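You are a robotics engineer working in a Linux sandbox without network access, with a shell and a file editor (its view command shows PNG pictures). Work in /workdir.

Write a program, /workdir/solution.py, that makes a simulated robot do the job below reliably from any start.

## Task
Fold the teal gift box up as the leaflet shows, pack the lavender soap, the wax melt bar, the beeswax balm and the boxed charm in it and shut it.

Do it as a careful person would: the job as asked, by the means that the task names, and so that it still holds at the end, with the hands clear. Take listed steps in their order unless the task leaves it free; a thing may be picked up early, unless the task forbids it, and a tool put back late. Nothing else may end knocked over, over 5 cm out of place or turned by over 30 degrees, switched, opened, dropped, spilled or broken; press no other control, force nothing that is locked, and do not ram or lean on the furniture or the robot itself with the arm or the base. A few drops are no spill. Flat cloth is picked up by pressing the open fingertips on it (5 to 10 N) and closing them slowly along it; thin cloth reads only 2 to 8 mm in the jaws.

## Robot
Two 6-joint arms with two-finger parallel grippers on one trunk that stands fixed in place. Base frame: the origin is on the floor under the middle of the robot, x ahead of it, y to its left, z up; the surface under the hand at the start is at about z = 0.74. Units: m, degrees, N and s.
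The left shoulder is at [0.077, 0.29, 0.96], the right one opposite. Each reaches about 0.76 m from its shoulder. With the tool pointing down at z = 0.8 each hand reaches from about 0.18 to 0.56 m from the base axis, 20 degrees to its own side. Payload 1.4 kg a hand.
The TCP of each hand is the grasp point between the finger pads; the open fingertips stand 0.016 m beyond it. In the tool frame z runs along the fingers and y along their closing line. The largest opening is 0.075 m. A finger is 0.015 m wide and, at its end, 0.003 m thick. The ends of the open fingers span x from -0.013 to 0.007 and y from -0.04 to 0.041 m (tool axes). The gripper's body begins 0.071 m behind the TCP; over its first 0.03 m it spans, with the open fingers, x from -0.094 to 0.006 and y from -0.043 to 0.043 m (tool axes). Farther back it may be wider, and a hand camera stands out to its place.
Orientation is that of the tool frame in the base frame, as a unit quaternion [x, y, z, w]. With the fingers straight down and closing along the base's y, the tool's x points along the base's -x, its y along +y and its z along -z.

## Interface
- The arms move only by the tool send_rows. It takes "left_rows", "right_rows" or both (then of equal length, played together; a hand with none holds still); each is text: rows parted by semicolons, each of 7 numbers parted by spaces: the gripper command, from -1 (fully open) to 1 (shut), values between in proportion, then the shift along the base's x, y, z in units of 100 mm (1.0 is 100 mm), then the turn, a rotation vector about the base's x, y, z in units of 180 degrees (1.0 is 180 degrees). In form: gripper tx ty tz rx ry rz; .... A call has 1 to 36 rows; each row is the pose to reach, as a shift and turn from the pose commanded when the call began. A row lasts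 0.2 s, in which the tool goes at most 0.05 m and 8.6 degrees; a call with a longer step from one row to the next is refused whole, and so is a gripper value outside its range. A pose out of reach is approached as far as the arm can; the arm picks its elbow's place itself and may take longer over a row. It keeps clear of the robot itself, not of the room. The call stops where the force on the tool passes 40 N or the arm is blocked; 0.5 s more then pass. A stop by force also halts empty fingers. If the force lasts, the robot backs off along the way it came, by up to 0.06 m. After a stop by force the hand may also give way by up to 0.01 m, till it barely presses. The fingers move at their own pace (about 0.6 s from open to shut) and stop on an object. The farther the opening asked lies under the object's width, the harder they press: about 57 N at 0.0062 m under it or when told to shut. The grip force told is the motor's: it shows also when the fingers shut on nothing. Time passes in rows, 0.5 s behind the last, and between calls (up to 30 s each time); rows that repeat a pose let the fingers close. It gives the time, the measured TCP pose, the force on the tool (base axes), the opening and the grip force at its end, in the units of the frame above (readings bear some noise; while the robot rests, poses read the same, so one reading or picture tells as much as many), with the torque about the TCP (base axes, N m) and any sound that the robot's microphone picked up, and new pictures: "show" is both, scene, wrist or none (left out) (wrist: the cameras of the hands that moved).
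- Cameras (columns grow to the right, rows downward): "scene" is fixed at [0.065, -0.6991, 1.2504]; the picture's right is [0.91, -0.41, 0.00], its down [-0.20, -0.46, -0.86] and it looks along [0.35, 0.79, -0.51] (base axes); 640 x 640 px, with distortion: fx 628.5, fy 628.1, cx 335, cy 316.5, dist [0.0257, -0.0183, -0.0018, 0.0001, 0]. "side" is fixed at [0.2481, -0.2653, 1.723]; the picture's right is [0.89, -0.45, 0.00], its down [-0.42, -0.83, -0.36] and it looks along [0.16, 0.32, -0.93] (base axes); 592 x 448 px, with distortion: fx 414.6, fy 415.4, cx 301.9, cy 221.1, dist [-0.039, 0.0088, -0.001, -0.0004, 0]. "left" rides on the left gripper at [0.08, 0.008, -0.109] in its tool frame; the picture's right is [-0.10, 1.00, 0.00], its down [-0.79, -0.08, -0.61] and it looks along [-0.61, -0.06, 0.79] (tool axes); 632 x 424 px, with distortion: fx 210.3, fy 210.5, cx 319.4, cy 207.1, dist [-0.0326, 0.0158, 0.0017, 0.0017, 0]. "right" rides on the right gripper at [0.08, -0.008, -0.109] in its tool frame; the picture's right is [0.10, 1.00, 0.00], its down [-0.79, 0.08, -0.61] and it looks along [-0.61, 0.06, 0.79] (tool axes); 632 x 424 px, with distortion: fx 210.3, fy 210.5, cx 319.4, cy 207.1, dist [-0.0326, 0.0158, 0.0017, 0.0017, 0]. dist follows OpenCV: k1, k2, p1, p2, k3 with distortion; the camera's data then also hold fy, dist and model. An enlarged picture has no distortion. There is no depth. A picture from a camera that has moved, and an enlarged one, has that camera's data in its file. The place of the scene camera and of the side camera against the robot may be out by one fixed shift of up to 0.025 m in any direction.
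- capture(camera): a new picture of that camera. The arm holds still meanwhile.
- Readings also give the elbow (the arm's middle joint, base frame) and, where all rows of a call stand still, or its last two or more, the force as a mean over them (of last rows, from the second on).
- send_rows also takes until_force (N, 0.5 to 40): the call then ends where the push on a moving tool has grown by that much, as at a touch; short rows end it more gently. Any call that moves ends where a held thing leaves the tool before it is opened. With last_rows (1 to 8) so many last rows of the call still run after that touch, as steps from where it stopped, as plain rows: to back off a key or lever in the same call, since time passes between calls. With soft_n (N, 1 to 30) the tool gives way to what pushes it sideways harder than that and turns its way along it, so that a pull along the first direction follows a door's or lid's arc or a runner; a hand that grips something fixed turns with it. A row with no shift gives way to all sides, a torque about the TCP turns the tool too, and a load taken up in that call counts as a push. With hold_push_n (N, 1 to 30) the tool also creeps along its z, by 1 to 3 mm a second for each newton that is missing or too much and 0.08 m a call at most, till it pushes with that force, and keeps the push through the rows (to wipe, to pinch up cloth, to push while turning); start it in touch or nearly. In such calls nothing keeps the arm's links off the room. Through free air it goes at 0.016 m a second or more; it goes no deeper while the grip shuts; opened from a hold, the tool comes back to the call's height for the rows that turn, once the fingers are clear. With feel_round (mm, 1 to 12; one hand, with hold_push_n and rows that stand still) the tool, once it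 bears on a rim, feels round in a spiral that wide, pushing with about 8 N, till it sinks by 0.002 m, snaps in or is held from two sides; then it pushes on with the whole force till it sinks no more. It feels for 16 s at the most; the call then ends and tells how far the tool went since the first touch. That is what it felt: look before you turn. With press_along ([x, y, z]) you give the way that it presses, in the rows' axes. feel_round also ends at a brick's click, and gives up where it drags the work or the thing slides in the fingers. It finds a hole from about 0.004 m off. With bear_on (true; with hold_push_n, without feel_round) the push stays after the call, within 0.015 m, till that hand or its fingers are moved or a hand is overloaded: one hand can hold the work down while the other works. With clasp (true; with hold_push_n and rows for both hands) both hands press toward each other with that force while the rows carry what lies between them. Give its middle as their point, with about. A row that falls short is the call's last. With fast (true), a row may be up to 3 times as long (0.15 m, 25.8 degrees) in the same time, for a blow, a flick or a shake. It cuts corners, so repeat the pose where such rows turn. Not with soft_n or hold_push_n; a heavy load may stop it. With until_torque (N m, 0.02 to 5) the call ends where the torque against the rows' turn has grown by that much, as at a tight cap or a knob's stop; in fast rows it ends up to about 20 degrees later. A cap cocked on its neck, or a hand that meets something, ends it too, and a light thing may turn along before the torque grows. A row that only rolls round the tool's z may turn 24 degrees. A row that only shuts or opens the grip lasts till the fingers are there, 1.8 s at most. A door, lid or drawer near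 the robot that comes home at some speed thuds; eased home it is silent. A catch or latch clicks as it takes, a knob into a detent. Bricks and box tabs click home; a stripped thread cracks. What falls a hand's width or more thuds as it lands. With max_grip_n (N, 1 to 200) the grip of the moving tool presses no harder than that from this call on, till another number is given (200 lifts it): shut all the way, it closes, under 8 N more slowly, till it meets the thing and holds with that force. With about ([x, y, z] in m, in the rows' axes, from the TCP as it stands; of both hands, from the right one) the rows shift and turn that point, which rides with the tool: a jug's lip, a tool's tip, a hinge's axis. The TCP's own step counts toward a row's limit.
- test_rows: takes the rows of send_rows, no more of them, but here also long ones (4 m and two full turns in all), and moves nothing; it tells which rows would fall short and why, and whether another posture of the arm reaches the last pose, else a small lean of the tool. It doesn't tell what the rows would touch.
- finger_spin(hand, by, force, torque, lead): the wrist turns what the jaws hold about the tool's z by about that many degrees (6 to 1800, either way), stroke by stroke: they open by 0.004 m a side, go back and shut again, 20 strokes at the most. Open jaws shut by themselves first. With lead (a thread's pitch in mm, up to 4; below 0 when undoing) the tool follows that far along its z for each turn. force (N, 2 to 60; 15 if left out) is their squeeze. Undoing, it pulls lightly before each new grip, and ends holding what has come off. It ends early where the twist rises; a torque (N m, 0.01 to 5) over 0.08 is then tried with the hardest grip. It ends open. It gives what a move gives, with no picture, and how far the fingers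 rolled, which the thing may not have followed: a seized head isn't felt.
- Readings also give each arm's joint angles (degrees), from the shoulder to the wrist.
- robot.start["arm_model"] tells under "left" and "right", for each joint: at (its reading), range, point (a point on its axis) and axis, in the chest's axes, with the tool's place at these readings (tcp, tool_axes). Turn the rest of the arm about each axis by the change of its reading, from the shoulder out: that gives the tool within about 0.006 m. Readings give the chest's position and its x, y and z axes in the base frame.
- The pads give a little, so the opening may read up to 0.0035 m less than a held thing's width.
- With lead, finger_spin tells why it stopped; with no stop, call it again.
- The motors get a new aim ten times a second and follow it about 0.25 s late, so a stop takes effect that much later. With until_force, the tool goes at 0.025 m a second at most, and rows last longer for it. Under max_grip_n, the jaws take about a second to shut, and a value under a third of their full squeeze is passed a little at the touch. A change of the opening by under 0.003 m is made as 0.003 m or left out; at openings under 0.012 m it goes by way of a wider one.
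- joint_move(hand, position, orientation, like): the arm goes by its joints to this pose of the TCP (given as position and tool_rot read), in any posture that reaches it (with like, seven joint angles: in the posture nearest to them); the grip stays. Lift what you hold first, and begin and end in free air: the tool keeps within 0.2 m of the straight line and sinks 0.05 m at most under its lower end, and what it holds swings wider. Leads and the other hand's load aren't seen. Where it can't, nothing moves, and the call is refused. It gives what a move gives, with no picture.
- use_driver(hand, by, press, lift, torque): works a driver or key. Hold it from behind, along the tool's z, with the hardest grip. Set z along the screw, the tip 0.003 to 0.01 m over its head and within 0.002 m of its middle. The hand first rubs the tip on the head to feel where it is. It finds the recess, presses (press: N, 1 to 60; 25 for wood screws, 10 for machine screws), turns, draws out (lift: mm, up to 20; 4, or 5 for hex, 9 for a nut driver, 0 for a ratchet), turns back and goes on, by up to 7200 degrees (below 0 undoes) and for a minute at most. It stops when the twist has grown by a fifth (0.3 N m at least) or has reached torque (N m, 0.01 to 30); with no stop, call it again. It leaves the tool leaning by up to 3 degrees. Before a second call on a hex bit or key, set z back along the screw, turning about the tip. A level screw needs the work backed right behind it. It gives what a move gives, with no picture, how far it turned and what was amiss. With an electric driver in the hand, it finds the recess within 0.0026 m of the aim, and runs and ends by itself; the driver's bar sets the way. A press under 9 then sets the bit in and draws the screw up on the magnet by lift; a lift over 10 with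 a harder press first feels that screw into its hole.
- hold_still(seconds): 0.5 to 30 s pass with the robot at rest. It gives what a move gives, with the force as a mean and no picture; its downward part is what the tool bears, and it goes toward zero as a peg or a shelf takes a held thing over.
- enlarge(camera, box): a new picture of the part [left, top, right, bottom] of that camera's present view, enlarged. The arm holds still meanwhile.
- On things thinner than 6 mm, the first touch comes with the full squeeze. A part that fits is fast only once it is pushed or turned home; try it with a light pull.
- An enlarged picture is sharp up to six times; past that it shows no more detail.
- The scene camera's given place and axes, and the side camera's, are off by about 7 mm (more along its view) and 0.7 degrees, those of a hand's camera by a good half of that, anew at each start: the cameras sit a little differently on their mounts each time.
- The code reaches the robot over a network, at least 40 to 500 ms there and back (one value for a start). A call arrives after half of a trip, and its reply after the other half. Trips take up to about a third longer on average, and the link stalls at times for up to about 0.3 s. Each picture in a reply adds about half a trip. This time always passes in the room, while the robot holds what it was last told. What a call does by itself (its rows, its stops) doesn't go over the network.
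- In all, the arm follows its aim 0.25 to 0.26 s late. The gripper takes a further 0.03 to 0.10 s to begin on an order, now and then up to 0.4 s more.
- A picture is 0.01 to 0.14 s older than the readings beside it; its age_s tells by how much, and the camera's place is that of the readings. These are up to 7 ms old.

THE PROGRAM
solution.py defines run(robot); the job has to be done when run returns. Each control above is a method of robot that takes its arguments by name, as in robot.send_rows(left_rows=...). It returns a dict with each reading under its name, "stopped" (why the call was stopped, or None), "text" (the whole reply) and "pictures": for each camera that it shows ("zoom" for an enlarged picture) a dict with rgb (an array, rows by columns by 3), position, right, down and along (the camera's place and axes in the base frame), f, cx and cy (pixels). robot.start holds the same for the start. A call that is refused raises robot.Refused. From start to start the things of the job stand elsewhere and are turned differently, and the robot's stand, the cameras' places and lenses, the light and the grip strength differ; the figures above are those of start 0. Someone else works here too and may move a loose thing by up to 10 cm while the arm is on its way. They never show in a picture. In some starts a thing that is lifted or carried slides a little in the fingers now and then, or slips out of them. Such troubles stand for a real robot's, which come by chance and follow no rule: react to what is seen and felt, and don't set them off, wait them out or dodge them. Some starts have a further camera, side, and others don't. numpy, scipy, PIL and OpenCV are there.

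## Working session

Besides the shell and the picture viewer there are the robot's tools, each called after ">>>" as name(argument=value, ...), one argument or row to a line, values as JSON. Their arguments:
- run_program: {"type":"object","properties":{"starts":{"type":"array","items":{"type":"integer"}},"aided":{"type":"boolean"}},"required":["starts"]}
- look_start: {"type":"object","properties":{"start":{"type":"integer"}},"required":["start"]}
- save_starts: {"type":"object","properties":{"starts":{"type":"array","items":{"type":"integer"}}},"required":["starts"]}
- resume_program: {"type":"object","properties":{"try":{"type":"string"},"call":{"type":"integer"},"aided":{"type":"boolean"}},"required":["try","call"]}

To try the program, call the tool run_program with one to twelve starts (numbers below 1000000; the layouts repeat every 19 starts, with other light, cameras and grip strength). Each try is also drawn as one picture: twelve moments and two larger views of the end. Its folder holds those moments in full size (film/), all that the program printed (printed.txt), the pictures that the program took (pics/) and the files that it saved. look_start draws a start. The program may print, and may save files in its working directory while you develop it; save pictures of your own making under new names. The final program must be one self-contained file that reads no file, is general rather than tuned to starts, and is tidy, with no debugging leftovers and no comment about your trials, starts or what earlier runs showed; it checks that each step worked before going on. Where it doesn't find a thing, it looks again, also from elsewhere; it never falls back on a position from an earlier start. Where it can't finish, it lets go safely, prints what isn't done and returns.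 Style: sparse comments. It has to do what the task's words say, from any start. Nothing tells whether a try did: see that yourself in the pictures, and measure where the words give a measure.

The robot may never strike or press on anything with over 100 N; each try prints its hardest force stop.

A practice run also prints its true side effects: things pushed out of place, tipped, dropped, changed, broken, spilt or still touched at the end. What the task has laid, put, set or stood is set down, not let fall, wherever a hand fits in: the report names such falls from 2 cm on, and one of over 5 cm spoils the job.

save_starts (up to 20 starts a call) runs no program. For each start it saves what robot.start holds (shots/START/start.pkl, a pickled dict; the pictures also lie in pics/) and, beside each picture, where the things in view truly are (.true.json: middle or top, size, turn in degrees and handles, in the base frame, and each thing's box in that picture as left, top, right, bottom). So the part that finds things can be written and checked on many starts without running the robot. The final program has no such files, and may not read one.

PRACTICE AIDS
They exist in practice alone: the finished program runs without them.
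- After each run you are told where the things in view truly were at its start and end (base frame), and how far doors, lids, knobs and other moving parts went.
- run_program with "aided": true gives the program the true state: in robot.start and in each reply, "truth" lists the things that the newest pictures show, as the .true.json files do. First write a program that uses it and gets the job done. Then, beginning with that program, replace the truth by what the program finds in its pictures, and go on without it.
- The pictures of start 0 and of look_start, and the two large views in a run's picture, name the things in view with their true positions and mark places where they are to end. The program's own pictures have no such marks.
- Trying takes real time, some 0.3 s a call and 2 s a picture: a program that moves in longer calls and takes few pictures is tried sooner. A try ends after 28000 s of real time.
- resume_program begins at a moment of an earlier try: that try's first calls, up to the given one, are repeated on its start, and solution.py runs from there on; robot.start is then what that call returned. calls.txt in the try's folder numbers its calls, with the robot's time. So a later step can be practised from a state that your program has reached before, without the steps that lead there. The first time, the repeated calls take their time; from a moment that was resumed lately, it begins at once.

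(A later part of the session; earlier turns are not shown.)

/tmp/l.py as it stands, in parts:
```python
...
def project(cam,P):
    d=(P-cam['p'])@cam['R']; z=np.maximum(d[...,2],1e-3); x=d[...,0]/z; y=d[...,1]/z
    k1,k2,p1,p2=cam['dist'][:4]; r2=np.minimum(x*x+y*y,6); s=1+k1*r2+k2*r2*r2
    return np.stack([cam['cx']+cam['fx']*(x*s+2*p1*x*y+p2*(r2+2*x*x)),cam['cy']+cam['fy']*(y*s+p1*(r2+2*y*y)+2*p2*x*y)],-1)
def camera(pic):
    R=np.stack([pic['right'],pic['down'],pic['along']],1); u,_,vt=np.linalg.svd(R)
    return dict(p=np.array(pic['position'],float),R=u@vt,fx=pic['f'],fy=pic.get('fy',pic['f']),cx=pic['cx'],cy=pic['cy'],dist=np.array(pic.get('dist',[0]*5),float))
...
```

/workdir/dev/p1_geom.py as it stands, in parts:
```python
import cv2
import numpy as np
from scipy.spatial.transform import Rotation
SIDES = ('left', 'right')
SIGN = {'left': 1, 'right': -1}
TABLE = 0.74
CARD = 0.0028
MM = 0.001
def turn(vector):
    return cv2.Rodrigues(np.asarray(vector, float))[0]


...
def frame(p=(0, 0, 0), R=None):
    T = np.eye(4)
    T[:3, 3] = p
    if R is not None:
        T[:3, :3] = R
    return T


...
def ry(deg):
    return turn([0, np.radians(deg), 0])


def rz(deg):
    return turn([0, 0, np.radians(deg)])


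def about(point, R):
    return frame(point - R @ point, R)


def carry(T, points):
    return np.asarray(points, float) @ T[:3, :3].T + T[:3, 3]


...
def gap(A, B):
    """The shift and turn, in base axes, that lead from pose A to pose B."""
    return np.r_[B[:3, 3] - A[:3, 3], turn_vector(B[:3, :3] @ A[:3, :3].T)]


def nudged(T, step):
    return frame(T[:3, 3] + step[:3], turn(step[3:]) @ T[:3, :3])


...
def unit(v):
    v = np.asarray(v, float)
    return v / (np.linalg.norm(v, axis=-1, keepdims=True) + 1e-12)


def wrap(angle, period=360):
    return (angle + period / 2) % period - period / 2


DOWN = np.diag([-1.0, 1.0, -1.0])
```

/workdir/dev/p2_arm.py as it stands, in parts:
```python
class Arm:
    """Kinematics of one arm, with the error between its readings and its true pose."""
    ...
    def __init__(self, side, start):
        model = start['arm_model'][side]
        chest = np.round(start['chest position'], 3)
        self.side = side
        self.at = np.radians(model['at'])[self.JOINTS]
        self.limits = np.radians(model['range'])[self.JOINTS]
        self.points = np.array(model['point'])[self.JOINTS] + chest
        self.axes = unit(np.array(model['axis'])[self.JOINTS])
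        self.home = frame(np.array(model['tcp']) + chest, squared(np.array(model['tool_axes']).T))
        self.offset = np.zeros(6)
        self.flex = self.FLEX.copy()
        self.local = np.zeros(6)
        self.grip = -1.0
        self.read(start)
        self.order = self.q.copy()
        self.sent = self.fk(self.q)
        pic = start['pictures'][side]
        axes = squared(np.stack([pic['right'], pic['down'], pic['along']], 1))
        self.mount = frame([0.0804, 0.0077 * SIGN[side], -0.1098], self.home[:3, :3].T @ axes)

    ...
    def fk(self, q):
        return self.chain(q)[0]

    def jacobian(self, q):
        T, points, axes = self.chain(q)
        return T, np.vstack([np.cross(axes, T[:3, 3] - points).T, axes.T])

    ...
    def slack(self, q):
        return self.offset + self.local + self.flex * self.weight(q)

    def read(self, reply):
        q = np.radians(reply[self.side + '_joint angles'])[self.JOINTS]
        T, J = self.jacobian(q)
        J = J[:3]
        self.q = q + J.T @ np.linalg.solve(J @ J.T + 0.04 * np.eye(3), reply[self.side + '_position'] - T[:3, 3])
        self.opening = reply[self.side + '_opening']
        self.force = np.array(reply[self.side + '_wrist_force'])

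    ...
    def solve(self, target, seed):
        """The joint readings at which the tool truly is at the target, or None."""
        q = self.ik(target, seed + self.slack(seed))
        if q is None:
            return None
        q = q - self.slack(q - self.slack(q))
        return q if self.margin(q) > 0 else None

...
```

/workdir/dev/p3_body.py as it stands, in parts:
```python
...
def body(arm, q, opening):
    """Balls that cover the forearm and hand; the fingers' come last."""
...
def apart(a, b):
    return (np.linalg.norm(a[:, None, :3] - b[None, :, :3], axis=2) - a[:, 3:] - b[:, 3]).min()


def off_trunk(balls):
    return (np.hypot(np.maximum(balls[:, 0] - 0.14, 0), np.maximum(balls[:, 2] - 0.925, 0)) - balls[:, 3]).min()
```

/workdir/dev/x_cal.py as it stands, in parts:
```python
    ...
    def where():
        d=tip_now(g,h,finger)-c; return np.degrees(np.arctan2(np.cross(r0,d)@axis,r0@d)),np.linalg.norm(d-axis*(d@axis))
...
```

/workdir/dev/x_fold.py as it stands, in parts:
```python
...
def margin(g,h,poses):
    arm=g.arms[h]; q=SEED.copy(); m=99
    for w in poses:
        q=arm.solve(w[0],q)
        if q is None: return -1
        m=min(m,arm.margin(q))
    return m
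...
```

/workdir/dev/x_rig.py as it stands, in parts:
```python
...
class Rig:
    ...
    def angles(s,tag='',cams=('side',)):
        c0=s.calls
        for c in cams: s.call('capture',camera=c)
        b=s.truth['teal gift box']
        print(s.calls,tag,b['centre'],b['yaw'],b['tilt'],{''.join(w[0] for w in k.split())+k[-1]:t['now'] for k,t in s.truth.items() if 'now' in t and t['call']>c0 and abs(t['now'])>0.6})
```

```bash
cd /workdir; cat > dev/p4_box.py <<'E'

X, Y, Z = np.eye(3)


def mirrored(outline):
    return [(x, -y) for x, y in outline[::-1]]


def whole(half):
    return half + mirrored(half)


def blank_panels():
    """Name: parent, a point on the crease, outward direction, outline; in mm, x toward the lid, y to the left."""
    panels = {
        'base': (None, (0, 0), X, whole([(76.5, 91.5), (-76.5, 91.5)])),
        'front wall': ('base', (-76.5, 0), -X, whole([(-76.5, 93.5), (-123, 93.5)])),
        'wall top': ('front wall', (-121.6, 0), -X, whole([(-121.6, 89.5), (-128.5, 89.5)])),
        'inner wall': ('wall top', (-128.5, 0), -X,
                       whole([(-128.5, 89), (-173, 86.7), (-173, 68), (-176, 66.5), (-176, 34.5), (-173, 33)])),
        'back wall': ('base', (76.5, 0), X, whole([(123.5, 92.5), (76.5, 92.5)])),
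        'lid': ('back wall', (121.5, 0), X, whole([(268, 88.3), (121.5, 88.3)])),
        'lid flap': ('lid', (264.5, 0), X, whole([(305, 71), (264.5, 83.5)]))}
    paired = {
        'side': ('base', (0, 91.5), Y, [(74.5, 91.5), (74.5, 137.3), (-74.5, 137.3), (-74.5, 91.5)]),
        'front ear': ('side', (-73.2, 91.5), -X,
                      [(-73.2, 95.5), (-73.2, 135.5), (-112.5, 135.5), (-133, 125.5), (-133, 95.5)]),
        'back ear': ('side', (73.2, 91.5), X, [(127, 95.5), (127, 125.5), (107, 135.5), (73.2, 135.5), (73.2, 95.5)]),
        'lid wing': ('lid', (195, 87), Y, [(260.5, 87), (247, 125), (171, 125), (155.5, 117), (143, 108.5),
                                           (135.5, 101), (131, 94), (130, 87)])}
    for side, sign in SIGN.items():
        for name, (parent, (x, y), out, outline) in paired.items():
            panels[f'{side} {name}'] = (f'{side} side' if parent == 'side' else parent, (x, y * sign),
                                        out * [1, sign, 1], outline if sign > 0 else mirrored(outline))
    return panels


class Panel:
    def __init__(self, parent, crease, out, outline):
        self.parent, self.out, self.axis = parent, out, np.cross(out, Z)
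        self.crease = np.r_[MM * np.array(crease), CARD / 2]
        self.outline = np.c_[MM * np.array(outline), np.full(len(outline), CARD / 2)]
        self.length = ((self.outline - self.crease) @ out).max()
        self.rim = np.vstack([np.linspace(a, b, 2 + int(np.linalg.norm(b - a) / 0.012))[1:]
                              for a, b in zip(self.outline, np.roll(self.outline, -1, 0))])


PANELS = {name: Panel(*spec) for name, spec in blank_panels().items()}


class Box:
    def __init__(self, pose, angles=None):
        self.pose = pose
        self.angles = dict.fromkeys(PANELS, 0.0) | (angles or {})

    def bent(self, angles):
        return Box(self.pose, self.angles | angles)

    def frames(self):
        frames = {None: self.pose}
        for name, panel in PANELS.items():
            frames[name] = frames[panel.parent] @ about(panel.crease, turn(panel.axis * np.radians(self.angles[name])))
        return frames

    def balls(self, without=()):
        frames = self.frames()
        points = np.vstack([carry(frames[name], panel.rim) for name, panel in PANELS.items() if name not in without])
        return np.c_[points, np.full(len(points), CARD / 2)]

    def at(self, x, y, z=0):
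        return carry(self.pose, MM * np.array([x, y, z]))

    def way(self, direction):
        return self.pose[:3, :3] @ direction
E
cat > dev/p5_rig.py <<'E'

OPEN = 0.075
Aim = namedtuple('Aim', 'pose opening force')


class Trouble(Exception):
    pass


def other(hand):
    return SIDES[hand == 'left']


def heading(v):
    return np.degrees(np.arctan2(v[1], v[0]))


def attitude(yaw, lean=(0, 0, 0)):
    """Fingers down with their wide edge toward yaw; then the hand leans over by the vector lean (degrees)."""
    return turn(np.radians(np.cross(Z, lean))) @ rz(yaw) @ DOWN


def fingertip(R, opening, finger):
    """The lowest point of a rounded fingertip, in tool axes."""
    down = unit([-R[2, 0], 0, max(-R[2, 2], 0.2)])
    return np.array([0.0005 + 0.003 * np.clip(down[0] / 0.14, -1, 1), finger * (opening / 2 + 0.0005), 0.0135]) \
        + 0.0025 * down


def tip_at(point, R, opening=0.0, finger=0, force=(0, 0, 0)):
    return Aim(frame(point - R @ fingertip(R, opening, finger), R), opening, np.array(force, float))


def tool_at(pose, opening=OPEN, force=(0, 0, 0)):
    return Aim(pose, opening, np.array(force, float))


class Rig:
    """Moves the two arms, with feed-forward for their friction and for the push that is asked for."""

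    def __init__(self, robot):
        self.robot = robot
        self.arms = {hand: Arm(hand, robot.start) for hand in SIDES}
        self.box = None
        self.clutter = {}

    def call(self, name, **arguments):
        reply = getattr(self.robot, name)(**arguments)
        if 'left_position' in reply:
            for arm in self.arms.values():
                arm.read(reply)
        return reply

    def send(self, steps):
        """Plays, for each hand, a list of (joint order, opening)."""
        rows = {hand: [] for hand in steps}
        last = {hand: self.arms[hand].order for hand in steps}
        for step in zip(*steps.values()):
            gaps = [gap(self.arms[hand].fk(last[hand]), self.arms[hand].fk(q)) for hand, (q, _) in zip(steps, step)]
            parts = 1 + int(max(max(np.linalg.norm(d[:3]) / 0.045, np.linalg.norm(d[3:]) / 0.14) for d in gaps))
            for hand, (q, opening) in zip(steps, step):
                rows[hand] += [(between, opening) for between in np.linspace(last[hand], q, parts + 1)[1:]]
                last[hand] = q
        for first in range(0, len(next(iter(rows.values()))), 36):
            texts = {hand + '_rows': self.arms[hand].rows(rows[hand][first:first + 36]) for hand in rows}
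            reply = self.call('send_rows', **texts)
            if reply['stopped']:
                for arm in self.arms.values():
                    arm.slacken()
                raise Trouble(reply['stopped'])

    def move(self, paths, step=0.03, hold=0):
        """Takes each hand in straight lines through its aims."""
        steps = {hand: [] for hand in paths}
        for aims in zip(*paths.values()):
            starts = [self.arms[hand].aim() for hand in paths]
            gaps = [gap(start.pose, aim.pose) for start, aim in zip(starts, aims)]
            parts = max(max(np.linalg.norm(d[:3]) / step, np.linalg.norm(d[3:]) / 0.1,
                            np.linalg.norm(aim.force - start.force) / 3 - 0.99, 0.1)
                        for d, start, aim in zip(gaps, starts, aims))
            for hand, d, start, aim in zip(paths, gaps, starts, aims):
                arm = self.arms[hand]
                for s in np.linspace(0, 1, 1 + int(np.ceil(parts)))[1:]:
                    q = arm.solve(nudged(start.pose, d * s), arm.goal)
                    if q is None:
                        self.rewind()
                        raise Trouble(f'the {hand} hand cannot reach there')
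                    steps[hand].append(arm.head_for(q, start.opening + s * (aim.opening - start.opening),
                                                    start.force + s * (aim.force - start.force)))
        self.send({hand: rows + rows[-1:] * hold for hand, rows in steps.items()})

    def rewind(self):
        for arm in self.arms.values():
            arm.goal, arm.push = arm.q.copy(), np.zeros(3)

    def settle(self, hand, tries=2):
        """Trims away what friction leaves between the goal and the readings."""
        arm = self.arms[hand]
        for _ in range(tries):
            error = gap(arm.fk(arm.q), arm.fk(arm.goal))
            if np.linalg.norm(error[:3]) < 0.0008 and np.linalg.norm(error[3:]) < 0.02:
                return
            way = np.clip((arm.goal - arm.q) / np.radians(0.12), -1, 1)
            over = np.clip((arm.order - arm.q) * way, 0.8 * arm.FRICTION, 1.8 * arm.FRICTION)
            order = np.where(np.abs(way) < 1, arm.order + (arm.goal - arm.q) / 2, arm.goal + way * over)
            arm.drag = np.clip((order - arm.goal) / arm.FRICTION, -1, 1)
            self.send({hand: [(order, arm.width)] * 3})

    def tip(self, hand, finger=0):
        arm = self.arms[hand]
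        pose = arm.pose()
        return carry(pose, fingertip(pose[:3, :3], arm.opening, finger))

    def obstacles(self, box=None):
        box = box or self.box
        return np.vstack([np.empty((0, 4)), *self.clutter.values()] + ([box.balls()] if box else []))

    def room(self, hand, q, opening, obstacles, fingers=True):
        balls = body(self.arms[hand], q, opening)
        if not fingers:
            balls = balls[:-2 * len(FINGER)]
        return min(off_trunk(balls), (balls[:, 2] - balls[:, 3]).min() - TABLE, apart(balls, obstacles))

    def joints(self, hand, aims):
        """Joint readings along these aims, or None if one is out of reach."""
        arm, found = self.arms[hand], []
        for aim in aims:
            q = arm.solve(aim.pose, found[-1] if found else arm.seed(aim.pose))
            if q is None:
                return None
            found.append(q)
        return found

    def travel(self, hand, aim, hold=0):
        """Goes to the aim through free air, round the box and the other arm."""
        arm, partner = self.arms[hand], self.arms[other(hand)]
        ends = self.joints(hand, [aim])
        if ends is None:
            raise Trouble(f'the {hand} hand cannot reach there')
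        start, end = arm.goal, ends[0]
        obstacles = np.vstack([self.obstacles(), body(partner, partner.q, partner.opening)])
        opening = max(arm.opening, aim.opening)
        need = min(0.025, *(self.room(hand, q, opening, obstacles) - 0.002 for q in (start, end)))

        def free(a, b):
            between = np.linspace(a, b, 3 + int(np.abs(b - a).max() / 0.06))[1:-1]
            return all(self.room(hand, q, opening, obstacles) > need for q in between)

        def lifted(q, shift):
            pose = arm.fk(q + arm.slack(q))
            return arm.solve(frame(pose[:3, 3] + shift, pose[:3, :3]), q)

        out = Y * SIGN[hand]
        shifts = [0.04 * Z, 0.09 * Z, 0.06 * (Z + out), 0.1 * Z + 0.14 * out, 0.14 * Z - 0.05 * X, 0.05 * (Z + X)]
        stops = [q for q in (lifted(q, shift) for q in (start, end) for shift in shifts) if q is not None]
        stops += self.joints(hand, [rest_aim(hand)])
        route = shortest([start, end] + stops, free)
        if route is None:
            raise Trouble(f'the {hand} hand finds no way')
        rows = [arm.head_for(q, aim.opening, np.zeros(3)) for a, b in zip(route, route[1:])
                for q in np.linspace(a, b, 2 + int(np.abs(b - a).max() / 0.13))[1:]]
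        self.send({hand: rows + rows[-1:] * hold})


def rest_aim(hand):
    return tool_at(frame([0.33, 0.3 * SIGN[hand], 0.93], DOWN))


def shortest(stops, free):
    """The shortest chain of free joint moves from stops[0] to stops[1]."""
    queue, done = [(0.0, [0])], set()
    while queue:
        cost, chain = heapq.heappop(queue)
        here = chain[-1]
        if here in done or len(chain) > 1 and not free(stops[chain[-2]], stops[here]):
            continue
        if here == 1:
            return [stops[k] for k in chain]
        done.add(here)
        for k in set(range(len(stops))) - done:
            heapq.heappush(queue, (cost + np.abs(stops[k] - stops[here]).max() + 0.05, chain + [k]))
    return None
E
python3 - <<'E'
import re
p='/workdir/dev/p2_arm.py'; s=open(p).read()
s=s.replace("""        self.grip = -1.0
        self.read(start)
        self.order = self.q.copy()
        self.sent = self.fk(self.q)
""","""        self.read(start)
        self.width = self.opening
        self.slacken()
""")
s+='''
    def seed(self, target):
        reach = heading(target[:3, 3] - self.points[0])
        roll = wrap(heading(-target[:3, 0]) - reach)
        return np.radians([-SIGN[self.side] * reach, 50, 70, 45, 90, SIGN[self.side] * np.clip(roll, -110, 110)])

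    def slacken(self):
        self.goal, self.order, self.sent = self.q.copy(), self.q.copy(), self.fk(self.q)
        self.drag, self.push = np.zeros(6), np.zeros(3)

    def aim(self):
        return Aim(self.fk(self.goal + self.slack(self.goal)), self.width, self.push)

    def head_for(self, q, opening, force):
        """The joint order that brings the readings to q against friction and the force."""
        self.drag = np.clip(self.drag + (q - self.goal) / np.radians(0.15), -1, 1)
        self.goal, self.width, self.push = q, opening, force
        return q + self.drag * self.FRICTION + self.jacobian(q)[1][:3].T @ force / self.STIFFNESS, opening

    def rows(self, steps):
        start, rows = self.sent, []
        for self.order, opening in steps:
            self.sent = self.fk(self.order)
            d = gap(start, self.sent)
            rows.append([np.clip(1 - 2 * opening / OPEN, -1, 1), *d[:3] * 10, *d[3:] / np.pi])
        return ';'.join(' '.join(f'{x:.5f}' for x in row) for row in rows)
'''
open(p,'w').write(s)
p='/workdir/dev/p1_geom.py'; s=open(p).read()
s=s.replace("import cv2\n","import heapq\nfrom collections import namedtuple\n\nimport cv2\n",1); open(p,'w').write(s)
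E
cat > dev/t1.py <<'E'
import pickle,sys,time
for f in ('p1_geom','p2_arm','p3_body','p4_box','p5_rig'): exec(open('dev/%s.py'%f).read())
np.set_printoptions(suppress=True,precision=3,linewidth=200)
class R: start=pickle.load(open('shots/6/start.pkl','rb'))
g=Rig(R)
for h in SIDES:
    a=g.arms[h]; print(h,a.points[0],np.degrees(a.q),np.degrees(a.seed(a.fk(a.q))))
    for w in (-130,-90,0,60,90):
        T=frame([0.35,0.1*SIGN[h],0.8],attitude(w*SIGN[h])); t=time.time(); q=g.joints(h,[tool_at(T)]); print(w,q and np.degrees(q[0]),np.degrees(a.seed(T)),round(time.time()-t,4))
E
python3 dev/t1.py
```

```text
left [0.06  0.3   0.919] [29.577 13.212 83.038 83.325 90.615 28.994] [33.382 50.    70.    45.    90.    32.803]
-130 [ 41.78   28.222 110.295  39.502  90.039 -88.223] [ 34.592  50.     70.     45.     90.    -95.408] 0.0016
-90 [ 40.085  33.151 101.898  42.868  90.029 -49.918] [ 34.592  50.     70.     45.     90.    -55.408] 0.0012
0 [30.916 34.991 98.679 44.206 89.982 30.912] [34.592 50.    70.    45.    90.    34.592] 0.0011
60 [ 27.436  28.304 110.158  39.554  89.964  87.432] [34.592 50.    70.    45.    90.    94.592] 0.0012
90 None [ 34.592  50.     70.     45.     90.    110.   ] 0.0013
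right [ 0.06  -0.3    0.919] [28.889 11.806 85.998 81.993 89.206 28.299] [33.502 50.    70.    45.    90.    32.909]
-130 [ 41.774  28.205 110.284  39.52   90.044 -88.227] [ 34.592  50.     70.     45.     90.    -95.408] 0.0012
-90 [ 40.084  33.138 101.882  42.887  90.034 -49.916] [ 34.592  50.     70.     45.     90.    -55.408] 0.001
0 [30.916 34.991 98.641 44.233 89.985 30.916] [34.592 50.    70.    45.    90.    34.592] 0.0011
60 [ 27.429  28.306 110.117  39.583  89.967  87.429] [34.592 50.    70.    45.    90.    94.592] 0.0013
90 None [ 34.592  50.     70.     45.     90.    110.   ] 0.0012
```

```bash
cd /workdir; cat > /tmp/tri.py <<'E'
import pickle
for f in ('p1_geom','model0'): exec(open('dev/%s.py'%f).read())
from scipy.optimize import least_squares
c0=camera(pickle.load(open('shots/0/start.pkl','rb'))['pictures']['scene']); c6=camera(pickle.load(open('shots/6/start.pkl','rb'))['pictures']['scene'])
for a,b in (((297,573),(526,231)),((299,622),(523,260))):
    r=least_squares(lambda p:np.r_[project(c0,p)-a,project(c6,p)-b],[0.1,-0.4,0.85]); print(r.x,r.fun)
E
python3 /tmp/tri.py; grep -rh "meet the robot" runs/*/printed.txt | cut -c1-300 | head -3
```

```text
[ 0.16076266 -0.41888993  0.86601725] [ 1.29611849 -0.30488864  3.3921886   0.95705636]
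[ 0.16076875 -0.41759669  0.80787761] [ 0.91185387 -0.20019751  2.282563    0.60599334]
! 75 None ["right hand out of reach, approached as far as the arm can: row 9 (row 9: the arm would meet the robot's body; short by 0.017 m and 0.0 degrees)"]
! 89 None ["right hand out of reach, approached as far as the arm can: row 9 (row 9: the arm would meet the robot's body; short by 0.025 m and 0.0 degrees)"]
! 90 None ["right hand out of reach, approached as far as the arm can: row 1 (row 1: the arm would meet the robot's body; short by 0.006 m and 1.0 degrees)"]
```

```bash
cd /workdir; grep -l "meet the robot" runs/*/printed.txt; cat > /tmp/c.py <<'E'
import pickle,glob
for f in ('p1_geom','p2_arm','p3_body','p4_box','p5_rig','model0'): exec(open('dev/%s.py'%f).read())
np.set_printoptions(suppress=True,precision=3,linewidth=200)
s=pickle.load(open('shots/6/start.pkl','rb')); A={h:Arm(h,s) for h in SIDES}
for f in sorted(glob.glob('runs/02*_start6/log.pkl')):
  for l in pickle.load(open(f,'rb')):
    if 'meet the robot' in l['r']['text']:
        for k in ('q','order'):
            b=body(A['right'],l[k]['right'],l['r']['right_opening']); print(f,k,b[np.argsort(b[:,0]-b[:,3])[:4]].ravel())
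# platform edge from side views
for k in range(19):
    st=pickle.load(open(f'shots/{k}/start.pkl','rb')); pic=st['pictures']['side']; c=camera(pic)
    Xg,Yg=np.meshgrid(np.arange(0.05,0.25,0.001),np.arange(-0.2,0.2,0.01),indexing='ij')
    q=project(c,np.stack([Xg,Yg,Xg*0+0.866],-1)).astype('f4'); v=np.percentile(cv2.remap(pic['rgb'].max(-1),q[...,0],q[...,1],cv2.INTER_LINEAR),70,axis=1)
    print(k,round(0.05+0.001*np.argmax(np.diff(v)),3),c['p'],end=' | ')
E
python3 /tmp/c.py
```

```text
runs/019_start6/printed.txt
runs/024_start6/printed.txt
runs/024_start6/log.pkl q [ 0.141 -0.265  1.215  0.045  0.148 -0.158  0.88   0.025  0.169 -0.253  1.159  0.045  0.196 -0.241  1.104  0.045]
runs/024_start6/log.pkl order [ 0.144 -0.156  0.854  0.025  0.17  -0.251  1.204  0.045  0.189 -0.243  1.144  0.045  0.208 -0.234  1.085  0.045]
runs/024_start6/log.pkl q [ 0.141 -0.264  1.215  0.045  0.168 -0.251  1.159  0.045  0.149 -0.154  0.879  0.025  0.196 -0.239  1.104  0.045]
runs/024_start6/log.pkl order [ 0.167 -0.225  1.2    0.045  0.196 -0.204  1.149  0.045  0.186 -0.082  0.868  0.025  0.226 -0.183  1.097  0.045]
0 0.166 [ 0.248 -0.265  1.723] | 1 0.165 [0.093 0.021 1.679] | 2 0.175 [ 0.255 -0.113  1.736] | 3 0.177 [ 0.382 -0.161  1.754] | 4 0.175 [ 0.358 -0.211  1.778] | 5 0.171 [ 0.246 -0.205  1.762] | 6 0.168 [ 0.116 -0.244  1.986] | 7 0.186 [ 0.367 -0.024  1.754] | 8 0.17 [0.311 0.021 1.762] | 9 0.17 [ 0.337 -0.022  1.825] | 10 0.158 [ 0.145 -0.012  2.072] | 11 0.168 [ 0.268 -0.108  1.768] | 12 0.176 [0.315 0.013 1.732] | 13 0.167 [0.123 0.025 1.738] | 14 0.095 [0.486 0.045 1.787] | 15 0.17 [0.265 0.103 1.813] | 16 0.165 [ 0.206 -0.061  1.8  ] | 17 0.176 [ 0.096 -0.315  2.096] | 18 0.156 [ 0.24  -0.362  1.66 ] | 
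```

```bash
cd /workdir; sed -i 's/balls\[:, 0\] - 0.14, 0), np.maximum(balls\[:, 2\] - 0.925, 0)/balls[:, 0] - 0.17, 0), np.maximum(balls[:, 2] - 0.868, 0)/' dev/p3_body.py
python3 - <<'E'
p='/workdir/dev/p5_rig.py'; s=open(p).read()
s=s.replace("""                        self.rewind()
""","""                        for name in paths:
                            self.arms[name].slacken()
""").replace("""    def rewind(self):
        for arm in self.arms.values():
            arm.goal, arm.push = arm.q.copy(), np.zeros(3)

""","")
# plan first, then commit
a=s.index("    def move("); b=s.index("    def settle(")
s=s[:a]+'''    def move(self, paths, step=0.03, hold=0):
        """Takes each hand in straight lines through its aims."""
        last = {hand: self.arms[hand].aim() for hand in paths}
        fine = {hand: [] for hand in paths}
        for aims in zip(*paths.values()):
            gaps = [gap(last[hand].pose, aim.pose) for hand, aim in zip(paths, aims)]
            parts = max(max(np.linalg.norm(d[:3]) / step, np.linalg.norm(d[3:]) / 0.1,
                            np.linalg.norm(aim.force - last[hand].force) / 3 - 0.99, 0.1)
                        for hand, d, aim in zip(paths, gaps, aims))
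            for hand, d, aim in zip(paths, gaps, aims):
                a, last[hand] = last[hand], aim
                fine[hand] += [Aim(nudged(a.pose, d * s), a.opening + s * (aim.opening - a.opening),
                                   a.force + s * (aim.force - a.force))
                               for s in np.linspace(0, 1, 1 + int(np.ceil(parts)))[1:]]
        joints = {hand: self.joints(hand, fine[hand], self.arms[hand].goal) for hand in paths}
        if None in joints.values():
            raise Trouble('a hand cannot reach there')
        steps = {hand: [self.arms[hand].head_for(q, aim.opening, aim.force) for q, aim in zip(joints[hand], fine[hand])]
                 for hand in paths}
        self.send({hand: rows + rows[-1:] * hold for hand, rows in steps.items()})

'''+s[b:]
s=s.replace('''    def joints(self, hand, aims):
        """Joint readings along these aims, or None if one is out of reach."""
        arm, found = self.arms[hand], []
        for aim in aims:
            q = arm.solve(aim.pose, found[-1] if found else arm.seed(aim.pose))
''','''    def joints(self, hand, aims, q=None):
        """Joint readings along these aims, or None if one is out of reach."""
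        arm, found = self.arms[hand], []
        for aim in aims:
            q = arm.solve(aim.pose, arm.seed(aim.pose) if q is None else q)
''')
open(p,'w').write(s)
E
cat > dev/p7_fold.py <<'E'

Plan = namedtuple('Plan', 'score hand stroke balls')


def level(v):
    return unit(v * [1, 1, 0])


def ramp(x, xs, ys):
    return float(np.interp(x, xs, ys))


def rated(rig, hand, stroke, obstacles):
    """Scores a stroke by its nearness to joint limits and obstacles; over 1 is comfortable."""
    arm, aims = rig.arms[hand], stroke.keys()
    joints = rig.joints(hand, aims)
    if joints is None:
        return Plan(-9, hand, stroke, None)
    score = min(min(arm.margin(q) / 12, 0.4 + rig.room(hand, q, aim.opening, obstacles, False) / 0.025)
                for q, aim in zip(joints, aims))
    balls = np.vstack([body(arm, q, aim.opening) for q, aim in zip(joints, aims)])
    return Plan(min(score, 1) - stroke.cost, hand, stroke, balls)


def best(plans, what):
    plan = max(plans, key=lambda plan: plan.score)
    if plan.score < -0.3:
        raise Trouble(f'no hand can {what}')
    return plan


class Pin:
    """Shut fingers that hold the card down."""

    def __init__(self, spot, R, cost):
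        self.spot, self.R, self.cost = spot, R, cost

    def aim(self, height, force=(0, 0, 0)):
        return tip_at(self.spot + Z * height, self.R, force=force)

    def keys(self):
        return [self.aim(0), self.aim(0.06)]


def plan_pin(rig, work, spots, box):
    hand, plans = other(work.hand), []
    standing = rig.obstacles(box)
    standing = standing[standing[:, 2] + standing[:, 3] > TABLE + 0.01]
    for rank, spot in enumerate(spots):
        reach = level(spot - rig.arms[hand].points[0])
        away = level(spot - work.balls[-1, :3])
        for yaw, lean, pitch in itertools.product((0, -45, 45, -90, 90), (10, 25), (0, 15, 30)):
            pin = Pin(spot, attitude(heading(reach) + yaw, lean * away - pitch * reach),
                      0.05 * rank + (abs(yaw) + lean + pitch) / 1000)
            plan = rated(rig, hand, pin, standing)
            if plan.balls is not None:
                room = min(apart(plan.balls, work.balls) / 0.025, 0.5 + apart(plan.balls, standing) / 0.015)
                plans.append(plan._replace(score=min(plan.score, room - pin.cost)))
    return best(plans + [Plan(-9, hand, None, None)], 'hold the card down')


def press(rig, plan, force):
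    pin = plan.stroke
    rig.travel(plan.hand, pin.aim(0.06))
    rig.move({plan.hand: [pin.aim(0.008)]})
    rig.move({plan.hand: [pin.aim(0), pin.aim(0, force * Z * Z), pin.aim(0, force)]}, step=0.008)


def let_up(rig, plan):
    rig.move({plan.hand: [plan.stroke.aim(0), plan.stroke.aim(0.06)]}, step=0.02)


class Flip:
    """One finger lifts a flat panel by its edge and turns it over its crease."""
    OPENING = 0.03

    def __init__(self, box, name, top, along, finger, pitch):
        panel = PANELS[name]
        self.out, self.axis = box.way(panel.out), box.way(panel.axis)
        self.crease = carry(box.pose, panel.crease) + along * self.axis
        self.length = 0.0965 if name == 'front wall' else panel.length
        self.top, self.finger, self.pitch = top, finger, pitch
        self.cost = abs(along) * 3 + abs(pitch - 8) / 300

    def attitude(self, lean):
        z = -turn(self.axis * np.radians(-lean)) @ Z
        y = self.finger * np.cross(self.axis, z)
        return np.stack([np.cross(y, z), y, z], 1) @ ry(-self.pitch)

    def aim(self, out, up, lean, force=(0, 0, 0)):
        point = self.crease + self.out * out + Z * (up - CARD / 2)
        return tip_at(point, self.attitude(lean), self.OPENING, self.finger, force)

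    def radial(self, angle):
        return turn(self.axis * np.radians(angle)) @ self.out

    def round(self, angle, radius, lean, turning=0.0, inward=0.0):
        radial = self.radial(angle)
        force = turning * np.cross(self.axis, radial) - inward * radial
        return tip_at(self.crease + radius * radial, self.attitude(lean), self.OPENING, self.finger, force)

    def keys(self):
        return [self.aim(self.length + 0.01, 0.05, 12), self.aim(self.length + 0.01, 0, 12),
                self.aim(self.length + 0.012, 0.004, 30), self.round(90, self.length - 0.007, 30),
                self.round(self.top, self.length - 0.007, 30), self.aim(0.035, 0.07, 30)]


def plan_flip(rig, box, name, top, kind=Flip):
    obstacles = rig.obstacles(box)
    return best([rated(rig, hand, kind(box, name, top, along, finger, pitch), obstacles)
                 for hand in SIDES for finger in (-1, 1) for along in (0, -0.025, 0.025)
                 for pitch in (8, 15, 22, 29, 35)], 'fold the ' + name)


def pry(rig, hand, flip, push, lift):
    """Presses the pad against the cut edge and rolls the panel off the table."""
    edge, out = flip.length, flip.out
    rig.travel(hand, flip.aim(edge + 0.011, 0.05, 12))
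    rig.move({hand: [flip.aim(edge + 0.009, 0.01, 12)]})
    rig.settle(hand)
    rig.move({hand: [flip.aim(edge + 0.005, 0, 12), flip.aim(edge + 0.005, 0, 12, -2 * Z),
                     flip.aim(edge, 0, 12, -3 * out - 2 * Z), flip.aim(edge, 0, 12, -push * out - 2 * Z)]}, step=0.005)
    slip = rig.tip(hand, flip.finger) - flip.crease - edge * out
    steps = [(2, 0.25, 1), (5, 0.5, 1), (9, 0.75, 1), (14, 0.94, 1), (19, 1, 0.94), (24, 1, 0.88), (28, 1, 0.81)]
    aims = [flip.round(angle, edge, 12, lift * up, push * inward) for angle, up, inward in steps]
    rig.move({hand: [aim._replace(pose=frame(slip) @ aim.pose) for aim in aims]}, step=0.02)
    tip = rig.tip(hand, flip.finger) - flip.crease
    rig.move({hand: [flip.aim(tip @ out + 0.005, tip[2], 12), flip.aim(edge + 0.012, 0.6 * tip[2], 12),
                     flip.aim(edge + 0.012, 0.006, 30)]}, step=0.015)
    return slip, tip


def sweep(rig, hand, finger, crease, axis, aim_at, angles, force, most):
    """Follows aim_at(angle, force) round the crease, pushing harder where the fingertip trails."""
    arm = rig.arms[hand]
    for last, angle in zip(angles, list(angles[1:]) + [angles[-1]] * 3):
        between = np.linspace(last, angle, 2 + int(abs(angle - last) / 8))[1:]
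        rig.move({hand: [aim_at(a, force) for a in between]}, step=0.02)
        aim = aim_at(angle, force)
        goal = carry(aim.pose, fingertip(aim.pose[:3, :3], aim.opening, finger))
        way = unit(np.cross(axis, goal - crease))
        lag = (goal - rig.tip(hand, finger)) @ way
        if angle == angles[-1] and lag < 0.0015:
            break
        levers = way @ arm.jacobian(arm.q)[1][:3]
        force = float(np.clip(force + 0.7 * lag / (levers ** 2 / arm.STIFFNESS).sum(), 0, most))
    return lag, force


def turn_over(rig, hand, flip, angle, seconds):
    """Hooks the finger under the lifted edge, overfolds the panel and lets it spring back."""
    edge, radius = flip.length, flip.length - 0.007
    force = 0.195 / radius
    reach, up = edge * np.cos(np.radians(angle)), max(0.001, edge * np.sin(np.radians(angle)) - 0.0086)
    rig.move({hand: [flip.aim(reach + 0.005, up, 30), flip.aim(reach - 0.006, up, 30, -3 * flip.out)]
              + [flip.round(a - 3, radius, 30, force, 3) for a in np.arange(angle + 5, 101, 10)]}, step=0.02)
    done = sweep(rig, hand, flip.finger, flip.crease, flip.axis, lambda a, f: flip.round(a, radius, 30, f, 1),
          [97, (97 + flip.top) / 2, flip.top], force, 12)
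    rig.call('hold_still', seconds=seconds)
    rig.note('top', done)
    rig.move({hand: [flip.round(flip.top - 20, radius, 30, 2)]
              + [flip.round(a, radius, 30) for a in np.arange(flip.top - 40, 55, -20)]
              + [flip.aim(0.035, 0.045, 30), flip.aim(0.035, 0.07, 30)]}, step=0.02)


class Tuck:
    """Shut fingertips swing an ear inward round its upright crease."""

    def __init__(self, box, name, top, skew, pitch, shoulder):
        panel = PANELS[name]
        self.flat, self.out = box.way(panel.out), box.way(PANELS[panel.parent].out)
        self.axis = np.cross(self.out, self.flat)
        self.crease = carry(box.pose, panel.crease * [1, 1, 0]) + 0.001 * self.out
        self.top, self.skew = top, skew
        self.yaw = heading(turn(self.axis * np.radians(skew)) @ self.flat)
        self.pitch = -pitch * level(self.crease - shoulder)
        self.cost = abs(skew) / 400 + pitch / 200 + max(self.overhang(a) for a in (0, 30, 90, top))

    def attitude(self, angle):
        lean = ramp(angle, [25, 110], [33 + 0.3 * max(self.skew, 0), 0])
        pitch = self.pitch - self.out * (self.pitch @ self.out) * ramp(angle, [25, 110], [1, 0])
        return attitude(self.yaw, lean * self.out + pitch)

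    def way(self, angle):
        return turn(self.axis * np.radians(angle + 90)) @ self.flat

    def overhang(self, angle):
        edges = np.array([(x, y, -1) for x in (0, -0.8) for y in (-0.2, 0.2)]) @ self.attitude(angle).T
        return max(0, (edges @ self.way(angle) / edges[:, 2]).max() - ramp(angle, [30, 90], [0, 0.35]))

    def aim(self, angle, force=0.0, up=0.0):
        point = self.crease + self.way(angle - 90) * ramp(angle, [20, 70], [0.044, 0.036])
        return tip_at(point + Z * (up + ramp(angle, [25, 75], [0.013, 0.028])), self.attitude(angle),
                      force=force * self.way(angle))

    def keys(self):
        return [self.aim(-28, up=0.05), self.aim(-28), self.aim(40), self.aim(90), self.aim(self.top + 15),
                self.aim(55, up=0.045)]


def plan_tuck(rig, box, name, top):
    obstacles = rig.obstacles(box)
    return best([rated(rig, hand, Tuck(box, name, top, skew, pitch, rig.arms[hand].points[0]), obstacles)
                 for hand in SIDES for skew in (-45, -30, -15, 0, 15, 30, 45) for pitch in (0, 12, 24)],
                'fold the ' + name)


def swing_in(rig, hand, tuck, seconds):
    rig.travel(hand, tuck.aim(-28, up=0.05))
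    rig.move({hand: [tuck.aim(-28)]})
    rig.move({hand: [tuck.aim(-10), tuck.aim(5, 1.5)] + [tuck.aim(a, 2.5) for a in (20, 35, 50, 65, 80, 95)]},
             step=0.01)
    done = sweep(rig, hand, 0, tuck.crease, tuck.axis, tuck.aim, [95, tuck.top], 2, 6)
    rig.call('hold_still', seconds=seconds)
    rig.note('top', done)
    rig.move({hand: [tuck.aim(a) for a in (95, 75, 50)] + [tuck.aim(50, up=0.045)]}, step=0.02)
E
sed -i 's/^import heapq/import heapq\nimport itertools/' dev/p1_geom.py
cat > dev/t2.py <<'E'
import pickle,sys,time
for f in ('p1_geom','p2_arm','p3_body','p4_box','p5_rig','p7_fold'): exec(open('dev/%s.py'%f).read())
np.set_printoptions(suppress=True,precision=3,linewidth=200)
class R: start=pickle.load(open('shots/6/start.pkl','rb'))
g=Rig(R)
def tr(f):
    try: return f()
    except Trouble: return None
def show(x,y,yaw):
    box=Box(frame([x,y,TABLE],rz(yaw))); out=[]
    def rep(n,p,spots):
        if p is None: out.append(f'{n}:--'); return
        s=p.stroke; pin=tr(lambda:plan_pin(g,p,spots,box))
        out.append(f"{n}:{p.hand[0]}{p.score:.1f}({getattr(s,'skew',None) if hasattr(s,'skew') else s.pitch})/{-9 if pin is None else pin.score:.1f}")
    for sd in SIDES:
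        rep(sd[0]+'S',tr(lambda:plan_flip(g,box,sd+' side',135)),[box.at(0,-SIGN[sd]*15,3)]); box=box.bent({sd+' side':78})
    for sd in SIDES:
        for e,nm in((-1,'front'),(1,'back')): rep(sd[0]+nm[0],tr(lambda:plan_tuck(g,box,f'{sd} {nm} ear',118)),[box.at(0,-SIGN[sd]*20,3),box.at(-e*35,-SIGN[sd]*40,3)])
    rep('F',tr(lambda:plan_flip(g,box,'front wall',90)),[box.at(30,0,3),box.at(30,40,3),box.at(30,-40,3)])
    for sd in SIDES: rep(sd[0]+'W',tr(lambda:plan_flip(g,box,sd+' lid wing',165)),[box.at(190,-SIGN[sd]*35,3),box.at(150,-SIGN[sd]*35,3)])
    rep('Fl',tr(lambda:plan_flip(g,box,'lid flap',165)),[box.at(160,0,3),box.at(140,0,3)])
    print((x,y,yaw),' '.join(out),flush=True)
for a in sys.argv[1:]: show(*eval(a))
E
time python3 dev/t2.py 0.386,-0.015,-10 0.375,0.06,-45 0.375,0,-45 0.375,0.12,-45 0.375,0.06,-60 0.375,0.06,-30 0.33,0,0 0.38,0.06,-90
```

```text
Traceback (most recent call last):
  File "/workdir/dev/t2.py", line 23, in <module>
    for a in sys.argv[1:]: show(*eval(a))
                           ~~~~^^^^^^^^^^
  File "/workdir/dev/t2.py", line 16, in show
    rep(sd[0]+'S',tr(lambda:plan_flip(g,box,sd+' side',135)),[box.at(0,-SIGN[sd]*15,3)]); box=box.bent({sd+' side':78})
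    ~~~^^^^^^^^^^^^^^^^^^^^^^^^^^^^^^^^^^^^^^^^^^^^^^^^^^^^^^^^^^^^^^^^^^^^^^^^^^^^^^^^^
  File "/workdir/dev/t2.py", line 13, in rep
    s=p.stroke; pin=tr(lambda:plan_pin(g,p,spots,box))
                    ~~^^^^^^^^^^^^^^^^^^^^^^^^^^^^^^^^
  File "/workdir/dev/t2.py", line 7, in tr
    try: return f()
                ~^^
  File "/workdir/dev/t2.py", line 13, in <lambda>
    s=p.stroke; pin=tr(lambda:plan_pin(g,p,spots,box))
                              ~~~~~~~~^^^^^^^^^^^^^^^
  File "<string>", line 55, in plan_pin
  File "<string>", line 19, in rated
  File "<string>", line 19, in <genexpr>
  File "<string>", line 119, in room
  File "<string>", line 23, in apart
ValueError: zero-size array to reduction operation minimum which has no identity

real	0m0.726s
user	0m0.814s
sys	0m0.066s
```

```bash
cd /workdir; sed -i 's/- a\[:, 3:\] - b\[:, 3\]).min()/- a[:, 3:] - b[:, 3]).min(initial=1.0)/' dev/p3_body.py; time python3 dev/t2.py 0.386,-0.015,-10 0.375,0.06,-45 0.375,0,-45 0.375,0.12,-45 0.375,0.06,-60 0.375,0.06,-30 0.33,0,0 0.38,0.06,-90
```

```text
(0.386, -0.015, -10) lS:l1.0(8)/1.0 rS:r1.0(8)/1.0 lf:l0.1(45)/1.0 lb:l1.0(-15)/0.9 rf:r-0.2(45)/0.9 rb:r1.0(0)/0.9 F:-- lW:l1.0(22)/1.0 rW:r1.0(8)/0.9 Fl:--
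(0.375, 0.06, -45) lS:l1.0(15)/1.0 rS:r0.9(29)/1.0 lf:l0.4(-45)/0.7 lb:-- rf:-- rb:r1.0(0)/1.0 F:-- lW:l0.6(35)/1.0 rW:r1.0(8)/1.0 Fl:r0.9(35)/1.0
(0.375, 0, -45) lS:l1.0(15)/1.0 rS:r0.9(15)/1.0 lf:-- lb:-- rf:-- rb:r1.0(0)/1.0 F:l0.3(22)/1.0 lW:-- rW:r1.0(8)/0.9 Fl:r0.8(35)/1.0
(0.375, 0.12, -45) lS:l1.0(15)/1.0 rS:r0.9(29)/1.0 lf:l0.9(-45)/0.8 lb:-- rf:-- rb:r1.0(0)/1.0 F:-- lW:l0.6(35)/1.0 rW:r1.0(8)/1.0 Fl:r0.9(35)/1.0
(0.375, 0.06, -60) lS:l0.9(29)/1.0 rS:r0.4(35)/1.0 lf:l0.8(-45)/0.9 lb:-- rf:-- rb:r1.0(0)/1.0 F:l0.2(8)/1.0 lW:-- rW:r1.0(8)/1.0 Fl:r1.0(15)/1.0
(0.375, 0.06, -30) lS:l1.0(8)/1.0 rS:r0.9(8)/1.0 lf:-- lb:l0.8(0)/0.9 rf:-- rb:r1.0(0)/1.0 F:-- lW:l0.9(29)/1.0 rW:r1.0(8)/1.0 Fl:--
(0.33, 0, 0) lS:l1.0(8)/1.0 rS:r1.0(8)/0.9 lf:-- lb:l1.0(0)/0.9 rf:-- rb:r1.0(0)/0.9 F:-- lW:l1.0(8)/1.0 rW:r1.0(8)/1.0 Fl:--
(0.38, 0.06, -90) lS:-- rS:-- lf:-- lb:-- rf:r-0.0(0)/-9.0 rb:l-0.0(0)/-9.0 F:l1.0(8)/1.0 lW:-- rW:l-0.2(8)/0.6 Fl:r1.0(8)/0.9
real	0m41.199s
user	0m41.334s
sys	0m0.044s
```

```bash
cd /workdir; python3 - <<'E'
p='/workdir/dev/p7_fold.py'; s=open(p).read()
s=s[:s.index("class Tuck:")]
s+='''def astride(frames, name, place, finger, lean):
    """The tool pose with a standing panel between the fingertips, leaning in the panel's plane."""
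    y = finger * frames[name][:3, 2]
    z = turn(np.radians(np.cross(Z, lean))) @ -Z
    z = unit(z - y * (z @ y))
    return frame(carry(frames[name], place) - 0.016 * z, np.stack([np.cross(y, z), y, z], 1))


def toward_shoulder(rig, hand, point):
    return level(rig.arms[hand].points[0] - point)


class Twist:
    """An ear, taken from above, turns with the wrist."""
    OPENING = 0.03

    def __init__(self, box, name, end, finger, lean):
        panel = PANELS[name]
        self.box, self.name, self.end, self.finger, self.lean = box, name, end, finger, lean
        self.place = panel.crease + 0.033 * panel.out + 0.026 * PANELS[panel.parent].out
        self.cost = np.linalg.norm(lean) / 150

    def aim(self, angle, opening=0.0, up=0.0, upright=0.0):
        wall = PANELS[self.name].parent
        angles = {self.name: angle, wall: ramp(upright, [0, 1], [self.box.angles[wall], 87])}
        return tool_at(frame(up * Z) @ astride(self.box.bent(angles).frames(), self.name, self.place, self.finger,
                                               self.lean), opening)

    def keys(self):
        start = self.box.angles[self.name]
        return [self.aim(start, self.OPENING, 0.045), self.aim(start, self.OPENING),
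                self.aim((start + self.end) / 2, upright=1), self.aim(self.end, upright=1),
                self.aim(SET * self.end, self.OPENING, 0.045)]


def plan_twist(rig, box, name, top):
    obstacles, spot = rig.obstacles(box), carry(box.pose, PANELS[name].crease)
    plans = []
    for end in np.arange(top, box.angles[name] / SET + 25, -10):
        for hand, finger, lean in itertools.product(SIDES, (-1, 1), (0, -10, 12, 24)):
            twist = Twist(box, name, end, finger, lean * toward_shoulder(rig, hand, spot))
            twist.cost += (0.3 + (top - end) / 400) * (end < top)
            plans.append(rated(rig, hand, twist, obstacles))
    return best(plans, 'fold the ' + name)


def turn_in(rig, hand, twist, seconds):
    start, end, wide = twist.box.angles[twist.name], twist.end, twist.OPENING
    rig.travel(hand, twist.aim(start, wide, 0.045))
    rig.move({hand: [twist.aim(start, wide)]}, step=0.02)
    rig.grip(hand, 0.0, 12)
    rig.note('grip', rig.arms[hand].opening)
    rig.move({hand: [twist.aim(a, upright=ramp(a, [start, end], [0.3, 1])) for a in np.linspace(start, end, 9)]})
    rig.call('hold_still', seconds=seconds)
    rig.note('top')
    rig.move({hand: [twist.aim(a, upright=1) for a in np.linspace(end, SET * end + 8, 5)[1:]]})
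    rig.grip(hand, wide)
    rig.move({hand: [twist.aim(SET * end, wide), twist.aim(SET * end, wide, 0.045)]}, step=0.02)


class Haul:
    """A standing side wall serves as the handle by which the box slides over the table."""
    OPENING = 0.03

    def __init__(self, boxes, name, along, finger, lean):
        panel = PANELS[name]
        self.place = panel.crease + along * X + 0.02 * panel.out
        self.boxes, self.name, self.finger, self.lean = boxes, name, finger, lean
        self.cost = np.linalg.norm(lean) / 150 + abs(along - 0.025) * 2

    def aim(self, box, opening=0.0, up=0.0):
        return tool_at(frame(up * Z) @ astride(box.frames(), self.name, self.place, self.finger, self.lean), opening)

    def keys(self):
        return [self.aim(self.boxes[0], self.OPENING, 0.05)] + [self.aim(box) for box in self.boxes[::2]] \\
            + [self.aim(self.boxes[-1], self.OPENING, 0.05)]


def slide_path(box, pose, share):
    """Places of the box on its way to the pose, kept from swinging out beyond either end."""
    swing = wrap(heading(pose[:3, 0]) - heading(box.pose[:3, 0]))
    limit = max(box.balls()[:, 0].max(), Box(pose, box.angles).balls()[:, 0].max())
    boxes = []
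    for s in np.linspace(0, share, 2 * int(abs(swing * share) / 25) + 3):
        here = frame(box.pose[:3, 3] + s * (pose[:3, 3] - box.pose[:3, 3]), rz(s * swing) @ box.pose[:3, :3])
        here[0, 3] -= max(0, Box(here, box.angles).balls()[:, 0].max() - limit)
        boxes.append(Box(here, box.angles))
    return boxes


def plan_haul(rig, box, pose):
    walls = [f'{side} side' for side in SIDES if box.angles[f'{side} side'] > 55]
    plans = []
    for share in (1, 0.7, 0.4):
        boxes = slide_path(box, pose, share)
        for hand, name, along, finger, lean in itertools.product(SIDES, walls, (0.025, -0.01), (-1, 1), (0, 15, 30)):
            haul = Haul(boxes, name, along, finger, lean * toward_shoulder(rig, hand, box.pose[:3, 3]))
            haul.cost += (1 - share) * 0.4 + 0.3 * (share < 1)
            plans.append(rated(rig, hand, haul, np.empty((0, 4))))
    return best(plans, 'move the box')


def drag(rig, hand, haul):
    first, last = haul.boxes[0], haul.boxes[-1]
    rig.travel(other(hand), rest_aim(other(hand)))
    rig.travel(hand, haul.aim(first, haul.OPENING, 0.05))
    rig.move({hand: [haul.aim(first, haul.OPENING)]}, step=0.02)
    rig.grip(hand, 0.0, 25)
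    rig.note('grip', rig.arms[hand].opening)
    rig.move({hand: [haul.aim(box) for box in haul.boxes[1:]]}, step=0.02, hold=2)
    rig.grip(hand, haul.OPENING)
    rig.box = last
    rig.move({hand: [haul.aim(last, haul.OPENING, 0.05)]}, step=0.02)
'''
s=s.replace("Plan = namedtuple('Plan', 'score hand stroke balls')","Plan = namedtuple('Plan', 'score hand stroke balls')\nSET = 0.56")
open(p,'w').write(s)
p='/workdir/dev/p5_rig.py'; s=open(p).read()
s=s.replace("def send(self, steps):","def send(self, steps, **options):").replace("reply = self.call('send_rows', **texts)","reply = self.call('send_rows', **texts, **options)")
s=s.replace('''    def tip(self''','''    def grip(self, hand, opening, squeeze=None):
        arm = self.arms[hand]
        arm.width = opening
        self.send({hand: [(arm.order, opening)]}, **({'max_grip_n': squeeze} if squeeze else {}))

    def tip(self''')
open(p,'w').write(s)
p='/workdir/dev/t2.py'; s=open(p).read()
s=s.replace("""rep(sd[0]+nm[0],tr(lambda:plan_tuck(g,box,f'{sd} {nm} ear',118)),[box.at(0,-SIGN[sd]*20,3),box.at(-e*35,-SIGN[sd]*40,3)])""","""
            for k in range(2):
                n=f'{sd} {nm} ear'; top=125 if e<0 else 150; p=tr(lambda:plan_twist(g,box,n,top)); rep(sd[0]+nm[0],p,[box.at(0,-SIGN[sd]*20,3),box.at(-e*35,-SIGN[sd]*40,3)])
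                if p is None: break
                box=box.bent({n:SET*p.stroke.end})
                if p.stroke.end==top: break""").replace("getattr(s,'skew',None) if hasattr(s,'skew')","s.end if hasattr(s,'end')")
open(p,'w').write(s)
E
time python3 dev/t2.py 0.386,-0.015,-10 0.335,0,0 0.375,0.06,-45 0.375,0,-45 0.375,-0.04,-45 0.36,0,-25  0.40,0.06,-90
```

```text
Traceback (most recent call last):
  File "/workdir/dev/t2.py", line 28, in <module>
    for a in sys.argv[1:]: show(*eval(a))
                           ~~~~^^^^^^^^^^
  File "/workdir/dev/t2.py", line 20, in show
    n=f'{sd} {nm} ear'; top=125 if e<0 else 150; p=tr(lambda:plan_twist(g,box,n,top)); rep(sd[0]+nm[0],p,[box.at(0,-SIGN[sd]*20,3),box.at(-e*35,-SIGN[sd]*40,3)])
                                                   ~~^^^^^^^^^^^^^^^^^^^^^^^^^^^^^^^^
  File "/workdir/dev/t2.py", line 7, in tr
    try: return f()
                ~^^
  File "/workdir/dev/t2.py", line 20, in <lambda>
    n=f'{sd} {nm} ear'; top=125 if e<0 else 150; p=tr(lambda:plan_twist(g,box,n,top)); rep(sd[0]+nm[0],p,[box.at(0,-SIGN[sd]*20,3),box.at(-e*35,-SIGN[sd]*40,3)])
                                                             ~~~~~~~~~~^^^^^^^^^^^^^
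  File "<string>", line 210, in plan_twist
  File "<string>", line 27, in best
ValueError: max() iterable argument is empty

real	0m4.542s
user	0m4.605s
sys	0m0.060s
```

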